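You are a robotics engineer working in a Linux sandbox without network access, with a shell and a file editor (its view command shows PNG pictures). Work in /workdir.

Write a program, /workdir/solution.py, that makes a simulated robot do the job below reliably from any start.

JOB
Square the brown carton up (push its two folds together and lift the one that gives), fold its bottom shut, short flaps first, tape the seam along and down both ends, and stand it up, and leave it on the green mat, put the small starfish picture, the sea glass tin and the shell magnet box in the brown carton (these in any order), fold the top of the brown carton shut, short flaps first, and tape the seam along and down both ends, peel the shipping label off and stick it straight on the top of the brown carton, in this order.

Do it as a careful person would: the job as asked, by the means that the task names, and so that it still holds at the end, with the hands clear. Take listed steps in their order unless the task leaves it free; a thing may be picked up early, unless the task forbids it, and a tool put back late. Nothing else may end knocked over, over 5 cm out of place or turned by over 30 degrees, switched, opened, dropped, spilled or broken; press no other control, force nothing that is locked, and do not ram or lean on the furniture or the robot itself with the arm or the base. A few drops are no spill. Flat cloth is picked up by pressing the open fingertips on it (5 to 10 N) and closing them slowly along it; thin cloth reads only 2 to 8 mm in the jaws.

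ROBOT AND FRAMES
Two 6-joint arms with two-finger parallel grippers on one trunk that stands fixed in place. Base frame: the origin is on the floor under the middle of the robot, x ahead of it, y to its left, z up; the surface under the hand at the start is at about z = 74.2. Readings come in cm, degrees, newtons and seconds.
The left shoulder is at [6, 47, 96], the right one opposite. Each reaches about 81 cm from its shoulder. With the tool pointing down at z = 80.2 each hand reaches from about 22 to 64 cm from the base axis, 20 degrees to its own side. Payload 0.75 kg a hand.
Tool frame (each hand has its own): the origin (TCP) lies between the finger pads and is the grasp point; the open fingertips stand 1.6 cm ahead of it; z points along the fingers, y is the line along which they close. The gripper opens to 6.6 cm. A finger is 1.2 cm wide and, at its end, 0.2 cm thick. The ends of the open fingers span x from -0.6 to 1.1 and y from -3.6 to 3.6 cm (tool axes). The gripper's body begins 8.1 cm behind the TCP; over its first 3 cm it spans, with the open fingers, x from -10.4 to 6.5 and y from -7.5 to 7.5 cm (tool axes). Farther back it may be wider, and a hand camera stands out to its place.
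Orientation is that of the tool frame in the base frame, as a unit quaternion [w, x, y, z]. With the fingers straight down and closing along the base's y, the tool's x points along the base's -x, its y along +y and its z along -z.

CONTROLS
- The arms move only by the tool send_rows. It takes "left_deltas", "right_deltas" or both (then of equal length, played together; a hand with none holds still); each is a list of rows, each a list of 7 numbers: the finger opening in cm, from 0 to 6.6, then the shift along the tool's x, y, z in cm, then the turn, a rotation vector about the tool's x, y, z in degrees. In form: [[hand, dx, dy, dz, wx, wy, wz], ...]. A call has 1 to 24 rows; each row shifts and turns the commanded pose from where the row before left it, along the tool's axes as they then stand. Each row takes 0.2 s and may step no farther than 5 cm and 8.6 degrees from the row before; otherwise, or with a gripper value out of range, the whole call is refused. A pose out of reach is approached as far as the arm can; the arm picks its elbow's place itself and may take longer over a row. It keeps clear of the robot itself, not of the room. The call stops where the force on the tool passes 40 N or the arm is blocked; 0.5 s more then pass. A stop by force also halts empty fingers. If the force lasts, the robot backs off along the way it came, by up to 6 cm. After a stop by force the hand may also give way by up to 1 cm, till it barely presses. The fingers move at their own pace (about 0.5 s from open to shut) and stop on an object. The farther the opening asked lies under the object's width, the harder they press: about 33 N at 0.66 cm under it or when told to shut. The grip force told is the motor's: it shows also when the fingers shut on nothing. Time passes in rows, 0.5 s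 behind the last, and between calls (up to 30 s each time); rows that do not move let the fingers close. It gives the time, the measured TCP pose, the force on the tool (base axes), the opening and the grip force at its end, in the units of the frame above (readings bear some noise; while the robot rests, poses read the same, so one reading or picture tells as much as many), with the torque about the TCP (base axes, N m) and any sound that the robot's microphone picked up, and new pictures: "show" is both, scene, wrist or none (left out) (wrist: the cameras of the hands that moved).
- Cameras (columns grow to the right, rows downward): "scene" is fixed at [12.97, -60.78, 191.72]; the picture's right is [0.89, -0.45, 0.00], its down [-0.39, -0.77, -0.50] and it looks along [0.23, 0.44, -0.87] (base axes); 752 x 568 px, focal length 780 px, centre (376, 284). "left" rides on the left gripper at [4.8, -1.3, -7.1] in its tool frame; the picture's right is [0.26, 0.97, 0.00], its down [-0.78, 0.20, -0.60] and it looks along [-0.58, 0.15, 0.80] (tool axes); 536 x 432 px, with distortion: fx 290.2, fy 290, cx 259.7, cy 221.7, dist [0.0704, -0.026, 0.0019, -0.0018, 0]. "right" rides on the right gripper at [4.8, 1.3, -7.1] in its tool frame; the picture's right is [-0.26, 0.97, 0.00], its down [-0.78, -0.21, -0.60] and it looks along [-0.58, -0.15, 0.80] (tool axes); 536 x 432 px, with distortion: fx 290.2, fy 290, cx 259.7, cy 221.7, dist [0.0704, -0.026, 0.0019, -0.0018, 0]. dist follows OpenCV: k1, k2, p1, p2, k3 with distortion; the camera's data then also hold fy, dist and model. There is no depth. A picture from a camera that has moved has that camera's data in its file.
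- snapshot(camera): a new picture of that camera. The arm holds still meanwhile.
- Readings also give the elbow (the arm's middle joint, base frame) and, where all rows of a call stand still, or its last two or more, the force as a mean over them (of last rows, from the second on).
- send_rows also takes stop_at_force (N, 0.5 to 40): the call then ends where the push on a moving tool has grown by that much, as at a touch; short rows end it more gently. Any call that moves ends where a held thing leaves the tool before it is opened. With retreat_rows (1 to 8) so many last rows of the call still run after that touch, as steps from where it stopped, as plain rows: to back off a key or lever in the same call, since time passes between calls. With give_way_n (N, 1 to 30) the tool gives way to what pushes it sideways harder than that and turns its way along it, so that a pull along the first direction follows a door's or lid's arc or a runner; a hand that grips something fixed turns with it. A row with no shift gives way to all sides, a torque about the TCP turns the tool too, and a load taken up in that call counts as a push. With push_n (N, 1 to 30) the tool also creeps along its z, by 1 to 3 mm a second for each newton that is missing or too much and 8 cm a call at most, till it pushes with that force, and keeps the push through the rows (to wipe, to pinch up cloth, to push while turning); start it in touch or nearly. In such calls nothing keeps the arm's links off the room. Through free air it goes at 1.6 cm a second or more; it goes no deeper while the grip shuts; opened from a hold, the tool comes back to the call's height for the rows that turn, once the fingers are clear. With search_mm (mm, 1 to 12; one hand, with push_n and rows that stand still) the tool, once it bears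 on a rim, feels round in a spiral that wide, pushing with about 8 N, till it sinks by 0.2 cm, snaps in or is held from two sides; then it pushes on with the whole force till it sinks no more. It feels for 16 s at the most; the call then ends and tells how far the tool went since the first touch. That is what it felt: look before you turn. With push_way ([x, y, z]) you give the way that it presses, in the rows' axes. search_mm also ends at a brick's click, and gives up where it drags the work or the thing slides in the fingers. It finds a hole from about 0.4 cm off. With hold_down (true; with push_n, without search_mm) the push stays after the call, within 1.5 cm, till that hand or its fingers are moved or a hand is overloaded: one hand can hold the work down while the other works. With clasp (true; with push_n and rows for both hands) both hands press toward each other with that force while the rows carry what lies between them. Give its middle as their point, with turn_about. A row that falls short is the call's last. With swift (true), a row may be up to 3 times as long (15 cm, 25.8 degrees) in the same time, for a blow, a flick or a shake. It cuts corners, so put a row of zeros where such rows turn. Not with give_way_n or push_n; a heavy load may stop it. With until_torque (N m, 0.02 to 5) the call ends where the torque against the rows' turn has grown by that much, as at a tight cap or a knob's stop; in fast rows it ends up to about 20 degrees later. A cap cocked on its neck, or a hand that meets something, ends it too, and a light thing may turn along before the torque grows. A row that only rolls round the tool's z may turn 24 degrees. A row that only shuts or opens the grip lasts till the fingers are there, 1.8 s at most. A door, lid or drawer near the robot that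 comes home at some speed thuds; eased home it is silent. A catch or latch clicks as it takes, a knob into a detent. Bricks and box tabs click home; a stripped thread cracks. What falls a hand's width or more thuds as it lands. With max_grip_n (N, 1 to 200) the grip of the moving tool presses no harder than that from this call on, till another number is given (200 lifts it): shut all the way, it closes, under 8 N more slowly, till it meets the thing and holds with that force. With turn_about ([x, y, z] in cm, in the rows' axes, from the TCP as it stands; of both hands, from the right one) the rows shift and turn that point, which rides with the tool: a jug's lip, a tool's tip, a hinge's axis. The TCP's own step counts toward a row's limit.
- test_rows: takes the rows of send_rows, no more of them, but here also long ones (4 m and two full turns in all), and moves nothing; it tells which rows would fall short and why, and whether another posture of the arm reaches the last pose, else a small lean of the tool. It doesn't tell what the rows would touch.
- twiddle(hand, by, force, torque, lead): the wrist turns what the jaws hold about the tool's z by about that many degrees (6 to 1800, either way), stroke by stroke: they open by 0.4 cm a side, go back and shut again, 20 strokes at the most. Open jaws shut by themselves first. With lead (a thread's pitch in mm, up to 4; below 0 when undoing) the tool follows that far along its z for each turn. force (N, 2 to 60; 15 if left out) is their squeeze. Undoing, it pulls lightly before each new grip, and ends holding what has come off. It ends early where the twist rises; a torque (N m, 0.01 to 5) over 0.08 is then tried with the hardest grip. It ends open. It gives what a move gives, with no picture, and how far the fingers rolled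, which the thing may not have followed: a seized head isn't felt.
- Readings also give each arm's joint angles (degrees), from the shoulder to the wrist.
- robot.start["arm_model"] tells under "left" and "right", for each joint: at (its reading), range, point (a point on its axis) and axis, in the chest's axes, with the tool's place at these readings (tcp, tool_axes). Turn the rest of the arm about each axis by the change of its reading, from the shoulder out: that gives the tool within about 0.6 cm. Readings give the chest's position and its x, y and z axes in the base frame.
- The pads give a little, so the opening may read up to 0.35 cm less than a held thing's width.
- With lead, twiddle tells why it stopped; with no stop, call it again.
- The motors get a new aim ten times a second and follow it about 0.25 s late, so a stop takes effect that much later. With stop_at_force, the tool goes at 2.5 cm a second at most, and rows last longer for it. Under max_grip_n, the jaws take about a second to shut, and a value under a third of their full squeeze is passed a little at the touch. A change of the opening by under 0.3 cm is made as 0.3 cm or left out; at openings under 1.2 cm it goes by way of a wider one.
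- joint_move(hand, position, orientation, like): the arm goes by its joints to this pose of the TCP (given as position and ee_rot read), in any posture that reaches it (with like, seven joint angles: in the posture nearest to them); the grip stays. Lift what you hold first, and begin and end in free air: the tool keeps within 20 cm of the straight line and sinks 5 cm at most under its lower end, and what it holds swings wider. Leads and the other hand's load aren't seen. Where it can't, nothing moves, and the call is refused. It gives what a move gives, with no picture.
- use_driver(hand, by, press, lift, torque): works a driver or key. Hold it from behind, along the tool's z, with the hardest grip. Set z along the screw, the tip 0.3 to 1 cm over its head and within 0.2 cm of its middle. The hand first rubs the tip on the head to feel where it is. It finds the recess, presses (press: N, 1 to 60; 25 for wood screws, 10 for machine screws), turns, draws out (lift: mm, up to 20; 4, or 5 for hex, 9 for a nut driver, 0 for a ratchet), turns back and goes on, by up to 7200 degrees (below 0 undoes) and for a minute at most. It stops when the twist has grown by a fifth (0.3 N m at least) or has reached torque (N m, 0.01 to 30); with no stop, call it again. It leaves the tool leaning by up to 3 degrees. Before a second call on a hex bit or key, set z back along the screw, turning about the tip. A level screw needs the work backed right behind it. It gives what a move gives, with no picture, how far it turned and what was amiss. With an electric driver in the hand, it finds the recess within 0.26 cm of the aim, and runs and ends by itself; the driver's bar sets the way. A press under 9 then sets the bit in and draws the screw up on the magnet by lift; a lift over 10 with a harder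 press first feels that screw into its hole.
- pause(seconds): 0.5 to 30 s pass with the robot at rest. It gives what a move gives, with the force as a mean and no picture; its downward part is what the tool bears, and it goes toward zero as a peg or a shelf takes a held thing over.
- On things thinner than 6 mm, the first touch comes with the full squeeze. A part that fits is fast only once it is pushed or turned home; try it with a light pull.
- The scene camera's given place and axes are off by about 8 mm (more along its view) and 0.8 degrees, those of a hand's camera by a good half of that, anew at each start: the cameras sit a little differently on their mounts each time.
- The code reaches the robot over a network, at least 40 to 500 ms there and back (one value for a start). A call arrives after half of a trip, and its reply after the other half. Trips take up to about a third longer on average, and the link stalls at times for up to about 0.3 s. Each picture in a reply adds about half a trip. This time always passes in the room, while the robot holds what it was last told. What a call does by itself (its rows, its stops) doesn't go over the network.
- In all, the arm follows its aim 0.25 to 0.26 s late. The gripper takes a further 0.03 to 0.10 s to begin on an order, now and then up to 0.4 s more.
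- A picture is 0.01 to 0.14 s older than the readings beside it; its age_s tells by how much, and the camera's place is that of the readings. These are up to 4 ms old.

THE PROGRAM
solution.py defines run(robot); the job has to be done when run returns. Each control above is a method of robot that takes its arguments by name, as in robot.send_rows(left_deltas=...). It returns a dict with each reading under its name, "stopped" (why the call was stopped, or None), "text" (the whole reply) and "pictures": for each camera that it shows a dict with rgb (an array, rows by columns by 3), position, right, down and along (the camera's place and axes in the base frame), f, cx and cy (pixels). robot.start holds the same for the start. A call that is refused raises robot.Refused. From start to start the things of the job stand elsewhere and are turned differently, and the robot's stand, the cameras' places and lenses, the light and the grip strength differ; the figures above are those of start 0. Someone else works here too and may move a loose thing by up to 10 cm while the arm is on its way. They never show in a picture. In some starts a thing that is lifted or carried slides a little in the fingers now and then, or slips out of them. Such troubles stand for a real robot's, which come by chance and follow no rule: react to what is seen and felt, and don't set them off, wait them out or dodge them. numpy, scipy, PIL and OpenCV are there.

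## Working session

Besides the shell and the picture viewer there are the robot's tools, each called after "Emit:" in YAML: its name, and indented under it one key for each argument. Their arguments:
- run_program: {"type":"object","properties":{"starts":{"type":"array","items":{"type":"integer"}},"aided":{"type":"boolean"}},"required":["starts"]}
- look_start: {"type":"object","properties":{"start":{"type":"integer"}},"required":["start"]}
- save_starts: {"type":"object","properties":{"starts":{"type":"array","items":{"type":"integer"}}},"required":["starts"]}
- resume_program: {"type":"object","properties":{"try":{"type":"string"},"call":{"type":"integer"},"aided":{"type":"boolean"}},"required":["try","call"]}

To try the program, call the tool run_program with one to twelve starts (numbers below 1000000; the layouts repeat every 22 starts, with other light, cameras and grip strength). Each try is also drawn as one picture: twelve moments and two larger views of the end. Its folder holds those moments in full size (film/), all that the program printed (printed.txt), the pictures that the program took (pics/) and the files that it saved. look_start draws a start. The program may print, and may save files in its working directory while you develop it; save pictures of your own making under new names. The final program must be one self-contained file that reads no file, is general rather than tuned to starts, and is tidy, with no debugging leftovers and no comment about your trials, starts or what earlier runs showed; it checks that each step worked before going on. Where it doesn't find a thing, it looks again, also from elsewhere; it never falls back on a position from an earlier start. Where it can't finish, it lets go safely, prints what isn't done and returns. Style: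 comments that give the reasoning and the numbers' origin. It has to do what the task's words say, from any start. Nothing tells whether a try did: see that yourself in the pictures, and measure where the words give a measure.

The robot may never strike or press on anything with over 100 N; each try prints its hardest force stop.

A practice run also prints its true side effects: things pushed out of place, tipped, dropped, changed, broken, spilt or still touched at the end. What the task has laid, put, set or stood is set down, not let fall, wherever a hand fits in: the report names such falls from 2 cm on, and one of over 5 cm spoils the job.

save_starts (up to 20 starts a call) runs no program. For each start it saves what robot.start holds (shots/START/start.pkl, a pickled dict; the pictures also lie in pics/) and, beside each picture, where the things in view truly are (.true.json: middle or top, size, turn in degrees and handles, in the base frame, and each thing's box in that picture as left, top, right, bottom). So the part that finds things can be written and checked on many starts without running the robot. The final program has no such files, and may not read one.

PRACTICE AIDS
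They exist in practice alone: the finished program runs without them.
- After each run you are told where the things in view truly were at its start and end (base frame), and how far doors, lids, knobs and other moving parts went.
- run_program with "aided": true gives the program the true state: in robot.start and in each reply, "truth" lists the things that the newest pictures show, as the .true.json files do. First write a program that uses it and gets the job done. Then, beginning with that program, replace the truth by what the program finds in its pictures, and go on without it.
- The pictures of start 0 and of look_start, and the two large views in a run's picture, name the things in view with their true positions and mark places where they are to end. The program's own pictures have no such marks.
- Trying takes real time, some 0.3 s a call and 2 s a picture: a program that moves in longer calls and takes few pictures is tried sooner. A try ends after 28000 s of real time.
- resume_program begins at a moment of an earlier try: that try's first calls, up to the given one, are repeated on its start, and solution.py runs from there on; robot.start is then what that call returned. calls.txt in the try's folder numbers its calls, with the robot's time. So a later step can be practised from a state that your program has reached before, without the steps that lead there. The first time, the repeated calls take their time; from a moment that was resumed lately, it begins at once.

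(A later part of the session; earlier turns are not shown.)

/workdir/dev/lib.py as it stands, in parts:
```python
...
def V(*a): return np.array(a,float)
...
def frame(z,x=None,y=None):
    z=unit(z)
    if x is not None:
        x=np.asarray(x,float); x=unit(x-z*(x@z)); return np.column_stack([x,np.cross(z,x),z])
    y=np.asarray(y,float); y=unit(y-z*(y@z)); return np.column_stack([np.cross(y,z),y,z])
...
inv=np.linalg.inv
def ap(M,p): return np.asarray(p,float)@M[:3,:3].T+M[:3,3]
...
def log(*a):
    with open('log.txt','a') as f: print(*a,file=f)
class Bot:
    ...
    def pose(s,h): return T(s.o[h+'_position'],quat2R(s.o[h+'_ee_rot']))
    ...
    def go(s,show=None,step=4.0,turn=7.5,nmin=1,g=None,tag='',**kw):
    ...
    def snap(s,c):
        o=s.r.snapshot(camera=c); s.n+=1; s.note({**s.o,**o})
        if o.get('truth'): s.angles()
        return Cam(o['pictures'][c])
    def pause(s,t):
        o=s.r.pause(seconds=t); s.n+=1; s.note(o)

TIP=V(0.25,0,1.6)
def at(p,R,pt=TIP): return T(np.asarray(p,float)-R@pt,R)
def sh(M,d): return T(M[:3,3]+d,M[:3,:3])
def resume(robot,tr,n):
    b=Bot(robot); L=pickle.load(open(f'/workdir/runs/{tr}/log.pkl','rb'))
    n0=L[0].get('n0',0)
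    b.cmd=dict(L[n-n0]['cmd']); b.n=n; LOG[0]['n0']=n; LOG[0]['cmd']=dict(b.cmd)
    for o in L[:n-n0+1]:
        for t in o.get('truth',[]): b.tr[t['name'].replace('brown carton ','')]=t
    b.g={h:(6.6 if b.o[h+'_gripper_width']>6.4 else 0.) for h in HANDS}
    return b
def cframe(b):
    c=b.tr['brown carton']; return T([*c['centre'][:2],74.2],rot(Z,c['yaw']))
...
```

View /workdir/tmp/m.png

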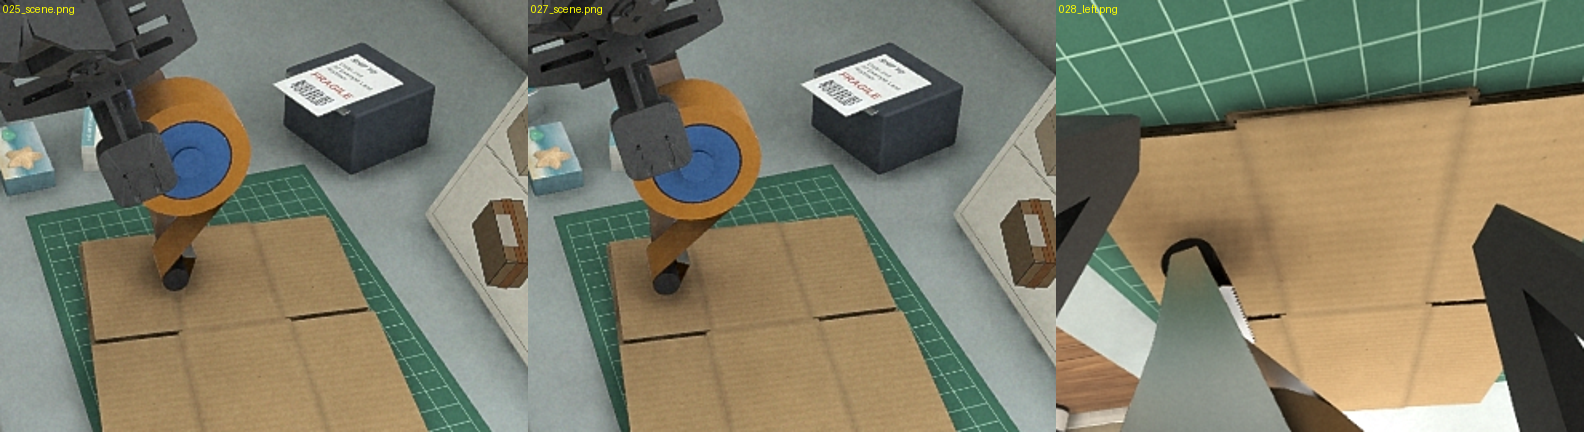

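```bash
cd /workdir; ls; ls dev runs; cat dev/lib.py
```

```text
dev
pics
runs
shots
solution.py
start0
tmp
dev:
base0.py
e1.py
e2.py
e3.py
e4.py
e5.py
lg.sh
lib.py
mont.py

runs:
002_start1
003_start0
004_start7
005_start7
006_start7
007_start7
008_start7
009_start7
010_start7
011_start7
012_start7
013_start7
import numpy as np, cv2, json, pickle, time
from scipy.spatial.transform import Rotation as Rot
np.set_printoptions(precision=2, suppress=True, linewidth=200)
X,Y,Z=np.eye(3)
HANDS=('left','right')
def V(*a): return np.array(a,float)
def unit(v):
    v=np.asarray(v,float); return v/np.linalg.norm(v)
def rot(axis,deg): return Rot.from_rotvec(unit(axis)*np.radians(deg)).as_matrix()
def rotv(w): return Rot.from_rotvec(np.radians(w)).as_matrix()
def logR(R): return np.degrees(Rot.from_matrix(R).as_rotvec())
def quat2R(q): return Rot.from_quat([q[1],q[2],q[3],q[0]]).as_matrix()
def R2quat(R):
    q=Rot.from_matrix(R).as_quat(); return [float(v) for v in (q[3],q[0],q[1],q[2])]
def frame(z,x=None,y=None):
    z=unit(z)
    if x is not None:
        x=np.asarray(x,float); x=unit(x-z*(x@z)); return np.column_stack([x,np.cross(z,x),z])
    y=np.asarray(y,float); y=unit(y-z*(y@z)); return np.column_stack([np.cross(y,z),y,z])
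def T(p=(0,0,0),R=np.eye(3)):
    M=np.eye(4); M[:3,:3]=R; M[:3,3]=p; return M
inv=np.linalg.inv
def ap(M,p): return np.asarray(p,float)@M[:3,:3].T+M[:3,3]
DOWN=np.diag([-1.,1,-1])
SH={'left':V(6,47,96),'right':V(6,-47,96)}
SG={'left':V(-1,1,1,-1,1,-1),'right':V(1,1,1,1,1,1)}
LO=V(-175,-104,2,-175,-105,-175); HI=V(175,70,178,175,126,175)
def q6(q): return np.array([q[0],q[1],q[3],q[4],q[5],q[6]],float)
def q7(q): return [float(v) for v in (q[0],q[1],0,q[2],q[3],q[4],q[5])]
def chain(h,q):
    a=np.asarray(q)*SG[h]
    M=T(SH[h],rot(Z,a[0])); out=[M]
    M=M@T(R=rot(Y,a[1])); out.append(M)
    M=M@T((6,0,30),rot(Y,a[2])); out.append(M)
    M=M@T((0,0,20),rot(Z,a[3])); out.append(M)
    M=M@T((0,0,10),rot(Y,a[4])); out.append(M)
    M=M@T((0,0,10.5),rot(Z,a[5])); out.append(M)
    out.append(M@T((0,0,9.5)))
    return out
def fk(h,q): return chain(h,q)[-1]
def ik(h,M):
    """all elbow-up solutions (limits unchecked) and reach margin"""
    w=M[:3,3]-20*M[:3,2]-SH[h]
    a0=np.degrees(np.arctan2(w[1],w[0])); r=np.hypot(w[0],w[1]); d=np.linalg.norm(w)
    L1,L2=np.hypot(6,30),30.
    margin=L1+L2-d; d=min(d,L1+L2-1e-3)
    bend=np.degrees(np.arccos((d*d-L1*L1-L2*L2)/(2*L1*L2)))
    a1=np.degrees(np.arctan2(r,w[2])-np.arccos((d*d+L1*L1-L2*L2)/(2*L1*d)))-11.31
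    a2=bend+11.31
    W=(rot(Z,a0)@rot(Y,a1+a2)).T@M[:3,:3]
    b=np.degrees(np.arccos(np.clip(W[2,2],-1,1))); a=np.degrees(np.arctan2(W[1,2],W[0,2])); c=np.degrees(np.arctan2(W[2,1],-W[2,0]))
    wrap=lambda v:(v+180)%360-180
    return [V(a0,a1,a2,a,b,c)*SG[h],V(a0,a1,a2,wrap(a+180),-b,wrap(c+180))*SG[h]],margin
class Cam:
    def __init__(s,d,M=None):
        s.img=d.get('rgb'); s.f=V(d['f'],d.get('fy',d['f'])); s.c=V(d['cx'],d['cy'])
        s.k=np.array(d.get('dist',[0,0,0,0,0]),float)
        R=Rot.from_matrix(np.column_stack([d['right'],d['down'],d['along']])).as_matrix()
        s.M=T(d['position'],R) if M is None else M
    def px(s,P,M=None):
        M=s.M if M is None else M
        c=(np.asarray(P,float)-M[:3,3])@M[:3,:3]
        z=np.maximum(c[...,2],1e-3); x=np.clip(c[...,0]/z,-1.6,1.6); y=np.clip(c[...,1]/z,-1.4,1.4); r=x*x+y*y; k=s.k
        g=1+k[0]*r+k[1]*r*r+k[4]*r**3
        return np.stack([x*g+2*k[2]*x*y+k[3]*(r+2*x*x),y*g+k[2]*(r+2*y*y)+2*k[3]*x*y],-1)*s.f+s.c
    def ray(s,uv):
        uv=np.asarray(uv,float); K=np.array([[s.f[0],0,s.c[0]],[0,s.f[1],s.c[1]],[0,0,1]])
        n=cv2.undistortPoints(uv.reshape(-1,1,2),K,s.k).reshape(uv.shape)
        return np.concatenate([n,np.ones(uv.shape[:-1]+(1,))],-1)@s.M[:3,:3].T
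    def at_z(s,uv,z):
        d=s.ray(uv); return s.M[:3,3]+d*((z-s.M[2,3])/d[...,2:])
    def top(s,x0,x1,y0,y1,z,res=0.1):
        xs=np.arange(x1,x0,-res); ys=np.arange(y1,y0,-res)
        P=np.stack(np.broadcast_arrays(xs[:,None],ys[None,:],z),-1); uv=s.px(P).astype(np.float32)
        return cv2.remap(s.img,uv[...,0],uv[...,1],cv2.INTER_CUBIC)
def loadcam(f):
    d=json.load(open(f+'.json')); d['rgb']=cv2.imread(f+'.png')[:,:,::-1].copy(); return Cam(d)
def mix(A,B,t): return T(A[:3,3]*(1-t)+B[:3,3]*t,A[:3,:3]@rotv(logR(A[:3,:3].T@B[:3,:3])*t))
def gap(A,B): return np.linalg.norm(A[:3,3]-B[:3,3]),np.linalg.norm(logR(A[:3,:3].T@B[:3,:3]))
LOG=[]
def log(*a):
    with open('log.txt','a') as f: print(*a,file=f)
class Bot:
    def __init__(s,robot):
        s.r=robot; s.o=robot.start; s.n=0
        s.cmd={h:s.pose(h) for h in HANDS}
        s.g={h:(6.6 if s.o[h+'_gripper_width']>6.4 else 0.) for h in HANDS}
        s.tr={}; s.note(s.o)
    def note(s,o):
        s.o=o
        for t in o.get('truth',[]): s.tr[t['name'].replace('brown carton ','')]=t
        for l in o['text'].split('\n'):
            if not l.startswith(('left_','right_','chest','time','left joints','right joints','taken','stopped')): log('!!',l[:250])
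        LOG.append({k:v for k,v in o.items() if k!='pictures'}|{'cmd':dict(s.cmd),'cams':list(o.get('pictures',{}))})
        pickle.dump(LOG,open('log.pkl','wb'))
    def pose(s,h): return T(s.o[h+'_position'],quat2R(s.o[h+'_ee_rot']))
    def q(s,h): return q6(s.o[h+'_joint angles'])
    def say(s,hs,tag=''):
        for h in hs:
            M=s.pose(h); C=s.cmd[h]
            log(s.n,tag,h[0],'p',M[:3,3],'e',M[:3,3]-C[:3,3],np.round(logR(M[:3,:3]@C[:3,:3].T),1),'F',s.o[h+'_wrist_force'],'g',s.o[h+'_gripper_width'],'q',np.round(s.q(h)).astype(int),(s.o['stopped'] or '')[:260],s.o.get('sound',''))
    def angles(s):
        o={t['name'].replace('brown carton ',''):t for t in s.o.get('truth',[])}
        log('     ',{''.join(w[0] for w in n.split()):t['now'] for n,t in o.items() if 'now' in t},[(n,t['centre'],t['yaw'],t['tilt']) for n,t in o.items() if n in('brown carton','blue tape gun')])
    def go(s,show=None,step=4.0,turn=7.5,nmin=1,g=None,tag='',**kw):
        tg={h:kw.pop(h) for h in HANDS if h in kw}
        tg={h:(t if isinstance(t,list) else [t]) for h,t in tg.items()}
        if g is not None:
            for h in tg: s.g[h]=g[h] if isinstance(g,dict) else g
        m=max(len(t) for t in tg.values())
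        tg={h:[s.cmd[h]]+t+[t[-1]]*(m-len(t)) for h,t in tg.items()}
        paths={h:[] for h in tg}
        for i in range(m):
            n=nmin
            for h,t in tg.items():
                d,a=gap(t[i],t[i+1]); n=max(n,int(np.ceil(d/step)),int(np.ceil(a/turn)))
            for h,t in tg.items(): paths[h]+=[mix(t[i],t[i+1],k/n) for k in range(1,n+1)]
        n=len(next(iter(paths.values())))
        for i in range(0,n,24):
            a={}
            for h in tg:
                C=s.cmd[h]; rows=[]
                for M in paths[h][i:i+24]:
                    D=inv(C)@M; C=M; rows.append([float(v) for v in (s.g[h],*D[:3,3],*logR(D[:3,:3]))])
                a[h+'_deltas']=rows; s.cmd[h]=C
            if show and i+24>=n: a['show']=show
            o=s.r.send_rows(**a,**kw); s.n+=1; s.note(o); s.say(tg,tag)
            if o['stopped']:
                for h in tg: s.cmd[h]=s.pose(h)
                break
        if show and s.o.get('truth'): s.angles()
        return s.o
    def exact(s,show=None,n=2,**tg):
        s.go(**tg)
        for k in range(n):
            c={h:T(s.cmd[h][:3,3]+M[:3,3]-s.pose(h)[:3,3],M[:3,:3]@s.pose(h)[:3,:3].T@s.cmd[h][:3,:3]) for h,M in tg.items()}
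            s.go(show=show if k==n-1 else None,nmin=2,**c)
    def jm(s,h,M,like=None):
        a={} if like is None else {'like':q7(like)}
        o=s.r.joint_move(hand=h,position=[float(v) for v in M[:3,3]],orientation=R2quat(M[:3,:3]),**a); s.cmd[h]=M; s.n+=1; s.note(o); s.say([h],'jm')
    def snap(s,c):
        o=s.r.snapshot(camera=c); s.n+=1; s.note({**s.o,**o})
        if o.get('truth'): s.angles()
        return Cam(o['pictures'][c])
    def pause(s,t):
        o=s.r.pause(seconds=t); s.n+=1; s.note(o)

TIP=V(0.25,0,1.6)
def at(p,R,pt=TIP): return T(np.asarray(p,float)-R@pt,R)
def sh(M,d): return T(M[:3,3]+d,M[:3,:3])
def resume(robot,tr,n):
    b=Bot(robot); L=pickle.load(open(f'/workdir/runs/{tr}/log.pkl','rb'))
    n0=L[0].get('n0',0)
    b.cmd=dict(L[n-n0]['cmd']); b.n=n; LOG[0]['n0']=n; LOG[0]['cmd']=dict(b.cmd)
    for o in L[:n-n0+1]:
        for t in o.get('truth',[]): b.tr[t['name'].replace('brown carton ','')]=t
    b.g={h:(6.6 if b.o[h+'_gripper_width']>6.4 else 0.) for h in HANDS}
    return b
def cframe(b):
    c=b.tr['brown carton']; return T([*c['centre'][:2],74.2],rot(Z,c['yaw']))
def look(h,p,tgt,up=-Z):
    """tool pose whose camera sits at p and looks at tgt"""
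    s=-1 if h=='left' else 1
    Rc=Rot.from_matrix(np.column_stack([[-0.26*s,0.97,0],[-0.78,-0.205*s,-0.60],[-0.58,-0.15*s,0.80]])).as_matrix()
    a=unit(V(*tgt)-V(*p)); d=unit(-up-a*(-up@a)); R=np.column_stack([np.cross(d,a),d,a])@Rc.T
    return T(V(*p)-R@V(4.8,1.3*s,-7.1),R)
RO=V(14.15,-5.1,0)
def follow(h,q,path):
    """joint path along poses, on the continuous branch; returns (qs, worst margin in deg or cm*5)"""
    qs=[]; worst=99
    for M in path:
        sols,m=ik(h,M)
        sols=[np.where(np.isin(range(6),(3,5)),q+(s-q+180)%360-180,s) for s in sols]
        q=min(sols,key=lambda s:np.abs(s-q).sum()); qs.append(q)
        worst=min(worst,(q-LO).min(),(HI-q).min(),m*5)
    return np.array(qs),worst
def dense(ps,step=2,turn=4):
    out=[ps[0]]
    for A,B in zip(ps,ps[1:]):
        d,a=gap(A,B); n=int(max(1,np.ceil(d/step),np.ceil(a/turn))); out+=[mix(A,B,k/n) for k in range(1,n+1)]
    return out
```

```bash
cd /workdir; cat dev/e2.py; echo ------; cat dev/e3.py; echo ------; cat dev/e4.py; echo -----; cat dev/e5.py; cat dev/lg.sh; cat dev/mont.py
```

```text
def run(robot):
    b=Bot(robot)
    c=b.tr['brown carton']; C=T([*c['centre'][:2],74.2],rot(Z,c['yaw'])); u,v=C[:3,0],C[:3,1]
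    P=lambda *a: ap(C,V(*a))
    def R(t): return frame(-Z*np.cos(np.radians(t))+u*np.sin(np.radians(t)),x=-v)
    tip=lambda h: ap(inv(C),ap(b.pose(h),TIP))
    b.go(left=at(P(-13,0,8),R(45)),right=at(P(28,0,8),R(-45)),g=0)
    b.exact(left=at(P(-11.7,0,2),R(45)),right=at(P(28,0,2),R(-45)),n=1)
    b.go(left=at(P(-11.7,0,-0.8),R(45)),step=0.5)
    zr=-0.55
    for dz in (1.1,0.85,0.6):
        b.exact(right=at(P(27,0,zr+dz),R(-45)))
        log('dz',dz,tip('right')[2]-zr)
        b.go(right=sh(b.cmd['right'],-u*2.5),left=sh(b.cmd['left'],u*0.5),step=0.4); log(tip('left'),tip('right'))
        b.go(right=sh(b.cmd['right'],-u*1.5+Z*0.5),left=sh(b.cmd['left'],u*1.5),step=0.4,show='both'); log(tip('left'),tip('right'))
        for k in range(2):
            b.go(right=sh(b.cmd['right'],Z*1.5-u*0.3),step=0.4,show='scene'); log(tip('left'),tip('right'))
        if b.tr['left wall']['now']>5: return
        b.go(right=sh(b.cmd['right'],u*6),left=sh(b.cmd['left'],-u*2),step=1)
------
def run(robot):
    b=resume(robot,'006_start7',11)
    C=cframe(b); u,v=C[:3,0],C[:3,1]
    P=lambda *a: ap(C,V(*a))
    def R(t): return frame(-Z*np.cos(np.radians(t))+u*np.sin(np.radians(t)),x=-v)
    tip=lambda h: ap(inv(C),ap(b.pose(h),TIP))
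    for a,r in ((18,13),(30,13.7),(45,14.2),(60,14.2),(75,14.2),(90,14.2)):
        l=dict(left=at(P(-10.9,0,-0.6),R(45))) if a==30 else {}
        b.go(right=at(P(11+r*np.cos(np.radians(a)),0,r*np.sin(np.radians(a))),R(-45)),step=0.7,show='scene',tag=str(a),**l)
    for k in range(3):
        b.go(right=sh(b.cmd['right'],u*3),step=0.7,show='scene')
    b.go(right=at(P(30,0,16),R(-45)),left=at(P(-16,0,6),R(45)),step=1,show='scene')
    b.pause(5); b.snap('scene')
------
def run(robot):
    b=Bot(robot)
    b.go(right=T([35,-42,100],DOWN),left=T([40,12,92],DOWN),show='both')
    g=b.tr['blue tape gun']; G=T(g['centre'],rot(Z,g['yaw']))
    H=T([-5.5,-1.7,-0.8],DOWN)   # tool in gun frame
    b.go(right=sh(G@H,Z*8))
    b.exact(right=sh(G@H,Z*4),n=1,show='wrist')
    b.go(right=sh(b.cmd['right'],-Z*4),step=1,show='wrist')
    b.go(right=b.cmd['right'],g=0,nmin=5,show='wrist')
    b.go(right=sh(b.cmd['right'],Z*12),step=2,show='both'); log(b.tr['blue tape gun'])
    RO=V(14.15,-5.1,0)
    def gun(p,head,phi):
        t=rot(Z,head)@X; R=np.column_stack([-Z,-t,np.cross(-Z,-t)])@rot(Z,-phi)
        return T(np.asarray(p)-R@RO,R)@H
    b.go(right=sh(b.cmd['right'],Z*12),step=2)
    b.go(right=gun([44,-22,86],120,0),step=2,turn=5,show='both'); log(b.tr['blue tape gun'])
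    def look(p,tgt):
        R=frame(unit(V(*tgt)-V(*p)),x=-Z); Rc=R@rot(Y,36)@rot(X,0)
        return T(V(*p)-Rc@V(4.8,-1.3,-7.1),Rc)
    b.go(left=look([42,-2,98],[44,-22,88]),show='wrist')
    b.go(left=look([32,-8,98],[44,-22,86]),show='wrist')
-----
def run(robot):
    b=resume(robot,'008_start7',8)
    H=T([-5.5,-1.7,-0.3],rot(Y,-38)@DOWN)@T([0,0,0.5])
    def gun(p,head,phi):
        t=rot(Z,head)@X; R=np.column_stack([-Z,-t,np.cross(-Z,-t)])@rot(Z,-phi)
        return T(np.asarray(p)-R@RO,R)@H
    hd=172
    t=rot(Z,hd)@X; p=V(48.1,0,75.2+1.2)-t*1
    def pic():
        b.snap('scene'); g=b.tr['blue tape gun']; f=V(*g['centre'])-g['handles'][0]; l=-t; l=unit(l-f*(l@f)/(f@f))
        R=np.column_stack([unit(f),l,np.cross(unit(f),l)])@rot(Z,-10.04); r=ap(T(g['centre'],R),RO); log('roller',r); return r
    b.go(left=T([36,35,100],DOWN))
    b.go(right=gun(p+Z*10,hd,-15),step=3,turn=5)
    b.go(right=gun(p+Z*3,hd,-15),step=1); r=pic(); p[:2]-=(r-p)[:2]
    b.go(right=gun(p+Z*3,hd,-15),step=1); pic()
    b.go(right=gun(p-Z*1.5,hd,-15),step=0.5); pic()
    p=p-Z*1.5
    b.go(right=gun(p+t*4,hd,-15),step=0.5,turn=2); pic()
    b.go(right=gun(p+t*9,hd,-15),step=0.5,turn=2); pic()
    b.go(right=gun(p+t*9+Z*7,hd,-15),step=0.5,turn=2); pic()
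    b.go(left=look('left',[50,20,90],[46,0,77],-Z),show='wrist')
#!/bin/bash
# compact log of the latest run (or given)
D=${1:-$(ls -d runs/*/ | tail -1)}
sed "s/\[('brown carton', /C/; s/('blue tape gun', /G/; s/'//g; s/: /:/g; s/, /,/g; s/  */ /g; s/\[ /[/g" $D/log.txt | cut -c1-${W:-170}
import sys,numpy as np
from PIL import Image,ImageDraw
# mont.py out cols scale files...
out,cols,sc=sys.argv[1],int(sys.argv[2]),float(sys.argv[3])
ims=[]
for f in sys.argv[4:]:
    crop=None
    if '@' in f: f,c=f.split('@'); crop=tuple(int(v) for v in c.split(','))
    im=Image.open(f).convert('RGB')
    if crop: im=im.crop(crop)
    im=im.resize((int(im.width*sc),int(im.height*sc)),Image.BICUBIC); ImageDraw.Draw(im).text((3,3),f.split('/')[-1],fill=(255,255,0)); ims.append(im)
w=max(i.width for i in ims); h=max(i.height for i in ims)
M=Image.new('RGB',(w*cols,h*((len(ims)+cols-1)//cols)))
for k,i in enumerate(ims): M.paste(i,(k%cols*w,k//cols*h))
M.save(out)
```

```bash
cd /workdir; ls start0/pics; ls runs/007_start7 runs/007_start7/pics; dev/lg.sh runs/007_start7; python3 -c "
import pickle
d=pickle.load(open('shots/7/start.pkl','rb'))
print(d.keys())
"; cat shots/7/pics/*scene*.true.json | python3 -c "
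import json,sys
for t in json.load(sys.stdin): print(t)
"
```

```text
000_left.json
000_left.png
000_right.json
000_right.png
000_scene.json
000_scene.png
runs/007_start7:
calls.txt
film
film.png
log.pkl
log.txt
pics
printed.txt
solution.py

runs/007_start7/pics:
014_scene.json
014_scene.png
015_scene.json
015_scene.png
016_scene.json
016_scene.png
017_scene.json
017_scene.png
018_scene.json
018_scene.png
019_scene.json
019_scene.png
020_scene.json
020_scene.png
021_scene.json
021_scene.png
022_scene.json
022_scene.png
023_scene.json
023_scene.png
024_scene.json
024_scene.png
027_scene.json
027_scene.png
12 18 r p [46.09 -29.67 78.03] e [0.35 -3.08 -1.32] [-1.6 1.1 -2.8] F [-7.0,-32.1,4.0] g 0.0 q [6 34 113 70 45 -40] 
 {lw:10.4,ltf:0.0,rtf:-0.0,rbf:0.0,bw:169.6,lbf:0.0,ftf:0.0,btf:0.0} C[49.3,-2.2,74.5],-97.0,0),G[49.0,-42.3,76.9],17.0,0)]
13 30 l p [51.9 10.48 75.72] e [1.08 0.9 0.99] [-0.1 -1.3 1. ] F [-5.0,12.1,9.6] g 0.0 q [25 56 70 57 52 -18] 
13 30 r p [45.92 -27.87 80.92] e [0.11 -1.77 -1.26] [-0.3 1.8 -2.1] F [-2.1,-15.3,1.4] g 0.0 q [8 30 113 68 47 -34] 
 {lw:21.8,ltf:0.0,lbf:0.0,bw:158.2,rbf:0.0,ftf:0.0,btf:0.0,bbf:0.0,fbf:0.1} C[49.4,-1.3,74.5],-98.0,0)]
14 45 r p [46.36 -25.69 84.67] e [0.3 -1.4 -0.7] [0.1 1.5 -1.8] F [-2.1,-12.5,6.2] g 0.0 q [11 26 111 64 48 -26] 
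 {lw:37.9,rw:37.9,ltf:0.0,lbf:0.0,bw:142.1,rbf:0.0,ftf:0.0,btf:0.0,bbf:0.0} C[49.5,-1.2,74.5],-98.0,0)]
15 60 r p [46.98 -22.59 87.74] e [0.51 -1.21 0.11] [0.8 0.7 -1.5] F [-3.3,-12.9,10.8] g 0.0 q [15 23 107 62 48 -19] 
 {lw:54.4,rw:54.4,ltf:0.0,lbf:0.0,bw:125.6,rbf:0.0,ftf:0.1,btf:0.0,bbf:0.0} C[49.6,-1.2,74.5],-98.0,0)]
16 75 r p [47.36 -18.52 90.03] e [0.41 -0.53 0.98] [1.2 -0.4 -0.8] F [-1.8,-4.9,5.3] g 0.0 q [20 23 102 60 47 -12] 
 {lw:72.4,rw:72.4,ltf:0.0,lbf:0.0,rtf:-0.0,rbf:0.0,bw:107.6,ftf:0.1,btf:0.0} C[49.5,-1.3,74.5],-99.0,1)]
17 90 r p [47.91 -14.69 90.86] e [0.45 -0.34 1.33] [1.5 -0.6 -0.8] F [-1.0,-3.9,6.9] g 0.0 q [24 25 97 59 45 -6] 
 {lw:87.6,rw:87.6,ltf:0.0,lbf:0.0,rtf:-0.0,rbf:0.0,bw:92.4,ftf:0.1,btf:0.0} C[49.5,-1.3,74.5],-99.0,1)]
18 r p [47.54 -17.13 90.45] e [0.5 0.19 0.92] [1.4 -0.2 -0.6] F [0.5,-3.2,10.7] g 0.0 q [22 24 100 60 46 -10] 
 {lw:78.1,rw:78.1,ltf:0.0,lbf:0.0,rtf:-0.0,rbf:0.0,bw:101.9,ftf:0.1,btf:0.0} C[49.5,-1.3,74.5],-99.0,1)]
19 r p [47.03 -20.31 89.26] e [0.41 -0.02 -0.27] [0.6 0.6 -0.5] F [2.6,-3.1,3.7] g 0.0 q [18 23 104 60 48 -14] 
 {lw:64.7,rw:64.7,ltf:0.0,lbf:0.0,rtf:-0.0,bw:115.3,rbf:0.0,ftf:0.1,btf:0.0} C[49.5,-1.3,74.5],-99.0,1)]
20 r p [46.14 -22.96 88.38] e [-0.07 0.3 -1.15] [0.3 1.7 -0.1] F [2.4,2.0,-1.8] g 0.0 q [15 22 108 60 50 -17] 
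 {lw:31.0,bw:149.0,rw:31.0,ltf:0.0,lbf:0.0,btf:0.0,rtf:-0.0,bbf:0.0,rbf:0.0} C[49.2,-1.5,74.4],-100.0,0)]
21 l p [51.17 14.42 79.54] e [-0.36 -0.21 -1.79] [0.5 1.3 -0.2] F [3.5,-2.5,-2.6] g 0.0 q [22 49 76 54 58 -18] 
21 r p [44.82 -32.9 90.36] e [0.01 0.26 -0.97] [0.8 1.5 -0.2] F [3.2,-0.1,-1.6] g 0.0 q [0 16 113 55 60 -24] 
 {lw:30.5,lbf:0.0,ltf:0.0,rw:30.5,fbf:0.1,ftf:0.1,bw:149.5} C[49.2,-1.5,74.4],-100.0,0),G[49.0,-42.3,76.9],17.0,0)]
 {lw:30.5,lbf:0.0,ltf:0.0,rw:30.5,fbf:0.1,ftf:0.1,bw:149.5} C[49.2,-1.5,74.4],-100.0,0),G[49.0,-42.3,76.9],17.0,0)]
dict_keys(['stopped', 'text', 'time_s', 'left_position', 'left_ee_rot', 'left_wrist_force', 'left_torque', 'left_gripper_width', 'left_gripper_force', 'left_joint angles', 'left_elbow', 'right_position', 'right_ee_rot', 'right_wrist_force', 'right_torque', 'right_gripper_width', 'right_gripper_force', 'right_joint angles', 'right_elbow', 'chest position', 'chest axes', 'pictures', 'arm_model'])
time_s
things
```

View /workdir/start0/pics/000_scene.png

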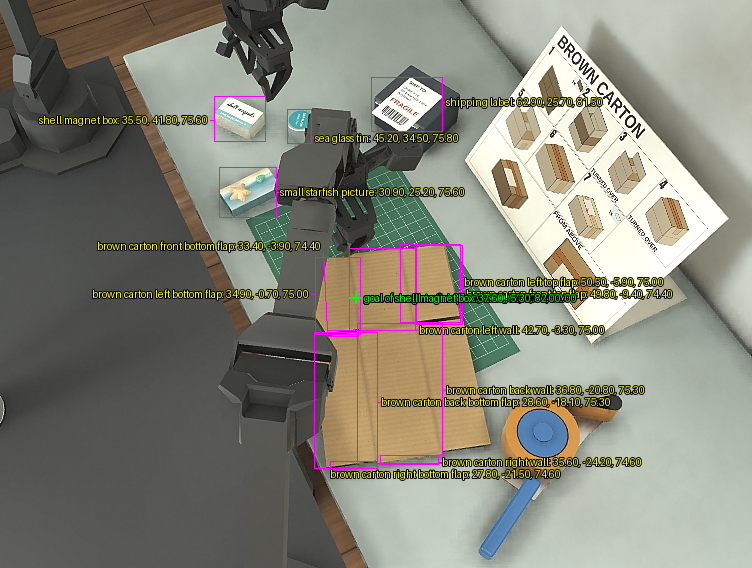

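```bash
cd /workdir; cat runs/007_start7/calls.txt | cut -c1-120; python3 dev/mont.py tmp/m.png 2 0.8 runs/007_start7/pics/019_scene.png runs/007_start7/pics/027_scene.png; python3 - <<'E'
import pickle
L=pickle.load(open('runs/007_start7/log.pkl','rb'))
for t in L[6]['truth']: print(t)
E
```

```text
1 2.6 s send_rows
2 3.7 s send_rows
3 4.8 s send_rows
4 6.4 s send_rows
5 7.3 s send_rows
6 8.4 s send_rows
7 9.4 s send_rows
8 11.5 s send_rows
9 13.0 s send_rows
10 14.7 s send_rows
11 16.3 s send_rows
12 17.4 s send_rows
13 19.2 s send_rows
14 21.2 s send_rows
15 23.1 s send_rows
16 25.1 s send_rows
17 27.1 s send_rows
18 28.9 s send_rows
19 30.7 s send_rows
20 32.5 s send_rows
21 35.5 s send_rows
22 41.2 s pause
23 41.4 s snapshot
{'name': 'brown carton', 'centre': [49.5, -1.3, 74.5], 'size': [22.0, 9.6, 0.4], 'yaw': -99.0, 'tilt': 1, 'foot_top_z': [74.2, 74.9]}
{'name': 'green mat', 'top': [47.8, -6.5, 74.2], 'size': [44.0, 30.0], 'yaw': -90.0}
{'name': 'small starfish picture', 'centre': [34.0, 24.7, 75.6], 'size': [10.0, 5.2, 3.2], 'yaw': -88.0, 'tilt': 0, 'foot_top_z': [74.0, 77.2]}
{'name': 'brown carton inside', 'top': [45.3, -0.8, 82.2], 'size': [20.8, 13.8], 'yaw': -99.0}
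{'name': 'sea glass tin', 'centre': [33.1, 36.7, 75.8], 'size': [5.4, 5.4, 3.6], 'yaw': 51.0, 'tilt': 0, 'foot_top_z': [74.0, 77.6]}
{'name': 'shell magnet box', 'centre': [43.6, 24.9, 75.6], 'size': [8.0, 5.0, 3.2], 'yaw': -105.0, 'tilt': 0, 'foot_top_z': [74.0, 77.2]}
{'name': 'shipping label', 'centre': [67.3, 18.4, 81.5], 'size': [7.6, 11.4, 0.0], 'yaw': -74.0, 'tilt': 0, 'foot_top_z': [81.4, 81.6]}
{'name': 'brown carton left wall', 'centre': [51.1, 9.3, 82.4], 'moves': 'turns', 'axis': [-0.99, 0.15, 0.0], 'pivot': [51.0, 8.7, 89.9], 'now': 87.6, 'shut_open': [90.0, 0.0]}
{'name': 'brown carton right wall', 'centre': [47.7, -12.8, 82.0], 'moves': 'turns', 'axis': [-0.99, 0.15, 0.0], 'pivot': [47.8, -12.2, 74.5], 'now': 87.6, 'shut_open': [90.0, 0.0]}
{'name': 'brown carton left top flap', 'centre': [59.3, 8.1, 82.4], 'handles': [[62.2, 7.6, 82.4]], 'moves': 'turns', 'axis': [0.01, 0.06, -1.0], 'pivot': [55.5, 8.7, 82.4], 'now': 0.0, 'shut_open': [90.0, 0.0]}
{'name': 'brown carton left bottom flap', 'centre': [43.0, 10.6, 82.4], 'handles': [[40.0, 10.9, 84.8]], 'moves': 'turns', 'axis': [-0.01, -0.06, 1.0], 'pivot': [46.7, 10.0, 82.4], 'now': 0.0, 'shut_open': [90.0, 0.0]}
{'name': 'brown carton right top flap', 'centre': [55.8, -14.0, 82.0], 'handles': [[58.7, -14.5, 82.0]], 'moves': 'turns', 'axis': [-0.01, -0.06, 1.0], 'pivot': [52.0, -13.4, 82.0], 'now': -0.0, 'shut_open': [90.0, 0.0]}
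{'name': 'brown carton right bottom flap', 'centre': [39.5, -11.5, 82.0], 'handles': [[36.6, -10.9, 79.6]], 'moves': 'turns', 'axis': [0.01, 0.06, -1.0], 'pivot': [43.3, -12.1, 82.0], 'now': 0.0, 'shut_open': [90.0, 0.0]}
{'name': 'brown carton back wall', 'centre': [49.3, -2.1, 89.9], 'moves': 'turns', 'axis': [-0.99, 0.15, 0.0], 'pivot': [47.6, -13.0, 89.5], 'now': 92.4, 'shut_open': [90.0, 0.0]}
{'name': 'brown carton front top flap', 'centre': [58.0, -2.6, 74.6], 'handles': [[60.9, -3.1, 74.6]], 'moves': 'turns', 'axis': [-0.15, -0.99, -0.02], 'pivot': [54.2, -2.0, 74.5], 'now': 0.1, 'shut_open': [90.0, 0.0]}
{'name': 'brown carton back top flap', 'centre': [57.8, -3.5, 89.9], 'handles': [[60.8, -3.9, 89.9]], 'moves': 'turns', 'axis': [0.15, 0.99, 0.02], 'pivot': [54.1, -2.9, 89.9], 'now': 0.0, 'shut_open': [90.0, 0.0]}
```

View /workdir/tmp/m.png

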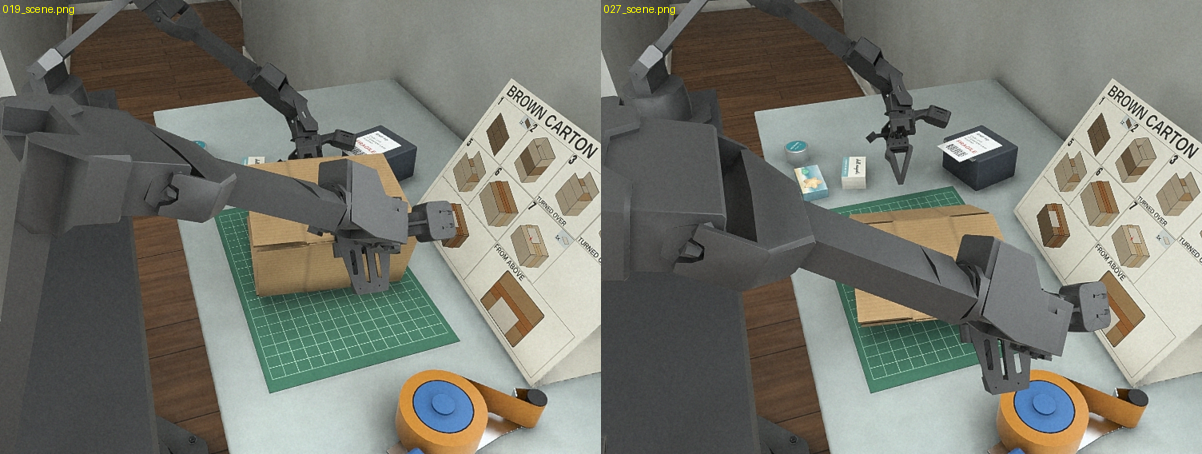

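```bash
cd /workdir; cat > dev/e6.py <<'E'
def run(robot):
    b=resume(robot,'007_start7',17)
    C=cframe(b); u,v=C[:3,0],C[:3,1]
    P=lambda *a: ap(C,V(*a))
    def R(t): return frame(-Z*np.cos(np.radians(t))+u*np.sin(np.radians(t)),x=-v)
    tip=lambda h: ap(inv(C),ap(b.pose(h),TIP))
    log(tip('right'))
    def vee(a,press=0.8,w=2.0):
        t=max(90-a/2,28); Rr=R(-t)
        K=P(11+15.4*np.cos(np.radians(a)),0,0.35+15.4*np.sin(np.radians(a)))
        return at(K+Rr[:,2]*w/np.tan(np.radians(a/2))-Z*press,Rr)
    c=b.cmd['right']; y=c[:3,1]*np.sign(c[2,1])
    for k in range(1,5):
        b.go(right=sh(c,y*0.5*k),g=k*1.0,nmin=2)
    b.go(right=vee(92),step=0.5,show='scene')
    b.go(left=at(P(-16,-8,22),R(30)),step=2,show='scene')
    for a in (105,120,135,150):
        b.go(right=vee(a),step=0.6,turn=3,show='scene',tag=str(a))
    for a in (135,120,105,92):
        b.go(right=vee(a,0.3),step=0.6,turn=3,show='scene',tag=str(a))
    b.go(right=vee(90,-4),step=1,show='scene')
    b.pause(10); b.snap('scene')
E
cat dev/lib.py dev/e6.py > solution.py
```

```text
(no output)
```

Emit:
resume_program:
  try: "007_start7"
  call: 17
  aided: true

```text
start 7: the program ran to its end; ended at 68 s after 17 calls; force stops 1, the hardest at 41 N; side effects: order carton back is still touched; picture: runs/014_start7/film.png
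truly, at the start (base frame, cm): brown carton middle [47.6, -3.5, 74.4], turned -98.0 degrees; green mat top [47.8, -6.5, 74.2], turned -90.0 degrees; small starfish picture middle [34.0, 24.7, 75.6], turned -88.0 degrees; brown carton inside top [43.4, -2.9, 82.0], turned -98.0 degrees; sea glass tin middle [33.1, 36.7, 75.8], turned 51.0 degrees; shell magnet box middle [43.6, 24.9, 75.6], turned -105.0 degrees; shipping label middle [67.3, 18.4, 81.5], turned -74.0 degrees; brown carton left bottom flap middle [39.9, 1.1, 75.0], turned to 0.0 degrees (shut 90.0, open 0.0); brown carton back bottom flap middle [37.0, -17.1, 75.3], turned to 0.0 degrees (shut 90.0, open 0.0); brown carton front bottom flap middle [39.0, -2.3, 74.4], turned to 0.0 degrees (shut 90.0, open 0.0); brown carton right bottom flap middle [36.9, -20.7, 74.6], turned to -0.0 degrees (shut 90.0, open 0.0); brown carton left wall middle [48.1, 0.0, 75.0], turned to 2.0 degrees (shut 90.0, open 0.0); brown carton back wall middle [45.5, -18.3, 75.3], turned to 178.0 degrees (shut 90.0, open 0.0); brown carton right wall middle [45.0, -21.8, 74.6], turned to 2.0 degrees (shut 90.0, open 0.0); brown carton left top flap middle [56.2, -1.1, 75.0], turned to 0.0 degrees (shut 90.0, open 0.0); label feeder middle [69.8, 19.1, 77.7], turned -74.0 degrees
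truly, at the end (base frame, cm): brown carton middle [48.9, -4.0, 74.4], turned -98.0 degrees; green mat top [47.8, -6.5, 74.2], turned -90.0 degrees; small starfish picture middle [34.0, 24.7, 75.6], turned -88.0 degrees; shell magnet box middle [43.6, 24.9, 75.6], turned -105.0 degrees; shipping label middle [67.3, 18.4, 81.5], turned -74.0 degrees; brown carton left wall middle [50.6, 8.5, 81.9], turned to 101.0 degrees (shut 90.0, open 0.0); brown carton right wall middle [47.6, -13.7, 82.0], turned to 101.0 degrees (shut 90.0, open 0.0); brown carton back wall middle [49.3, -1.2, 89.5], turned to 79.0 degrees (shut 90.0, open 0.0); brown carton left bottom flap middle [42.4, 9.6, 81.9], turned to 0.0 degrees (shut 90.0, open 0.0); brown carton left top flap middle [58.8, 7.3, 81.9], turned to 1.1 degrees (shut 90.0, open 0.0); brown carton right bottom flap middle [39.5, -12.6, 81.9], turned to 0.0 degrees (shut 90.0, open 0.0); brown carton right top flap middle [55.8, -14.8, 81.9], turned to -0.0 degrees (shut 90.0, open 0.0); brown carton back bottom flap middle [40.8, 0.0, 89.5], turned to 0.0 degrees (shut 90.0, open 0.0); brown carton back top flap middle [57.9, -2.3, 89.5], turned to 0.0 degrees (shut 90.0, open 0.0); label feeder middle [69.8, 19.1, 77.7], turned -74.0 degrees; brown carton front bottom flap middle [40.4, -2.9, 74.4], turned to 1.1 degrees (shut 90.0, open 0.0)
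truly, parts that move: brown carton left bottom flap turns from 90 (shut) to 0 (open) degrees: 0 at the start, 0 to 0 on the way, 0 at the end; brown carton back bottom flap turns from 90 (shut) to 0 (open) degrees: 0 at the start, 0 to 0 on the way, 0 at the end; brown carton front bottom flap turns from 90 (shut) to 0 (open) degrees: 0 at the start, 0 to 1.1 on the way, 1.1 at the end; brown carton right bottom flap turns from 90 (shut) to 0 (open) degrees: -0 at the start, -0 to -0 on the way, 0 at the end; brown carton left wall turns from 90 (shut) to 0 (open) degrees: 2 at the start, 2 to 135 on the way, 101 at the end; brown carton back wall turns from 90 (shut) to 0 (open) degrees: 178 at the start, 45 to 178 on the way, 79 at the end; brown carton right wall turns from 90 (shut) to 0 (open) degrees: 2 at the start, 2 to 135 on the way, 101 at the end; brown carton left top flap turns from 90 (shut) to 0 (open) degrees: 0 at the start, 0 to 1.8 on the way, 1.1 at the end
```

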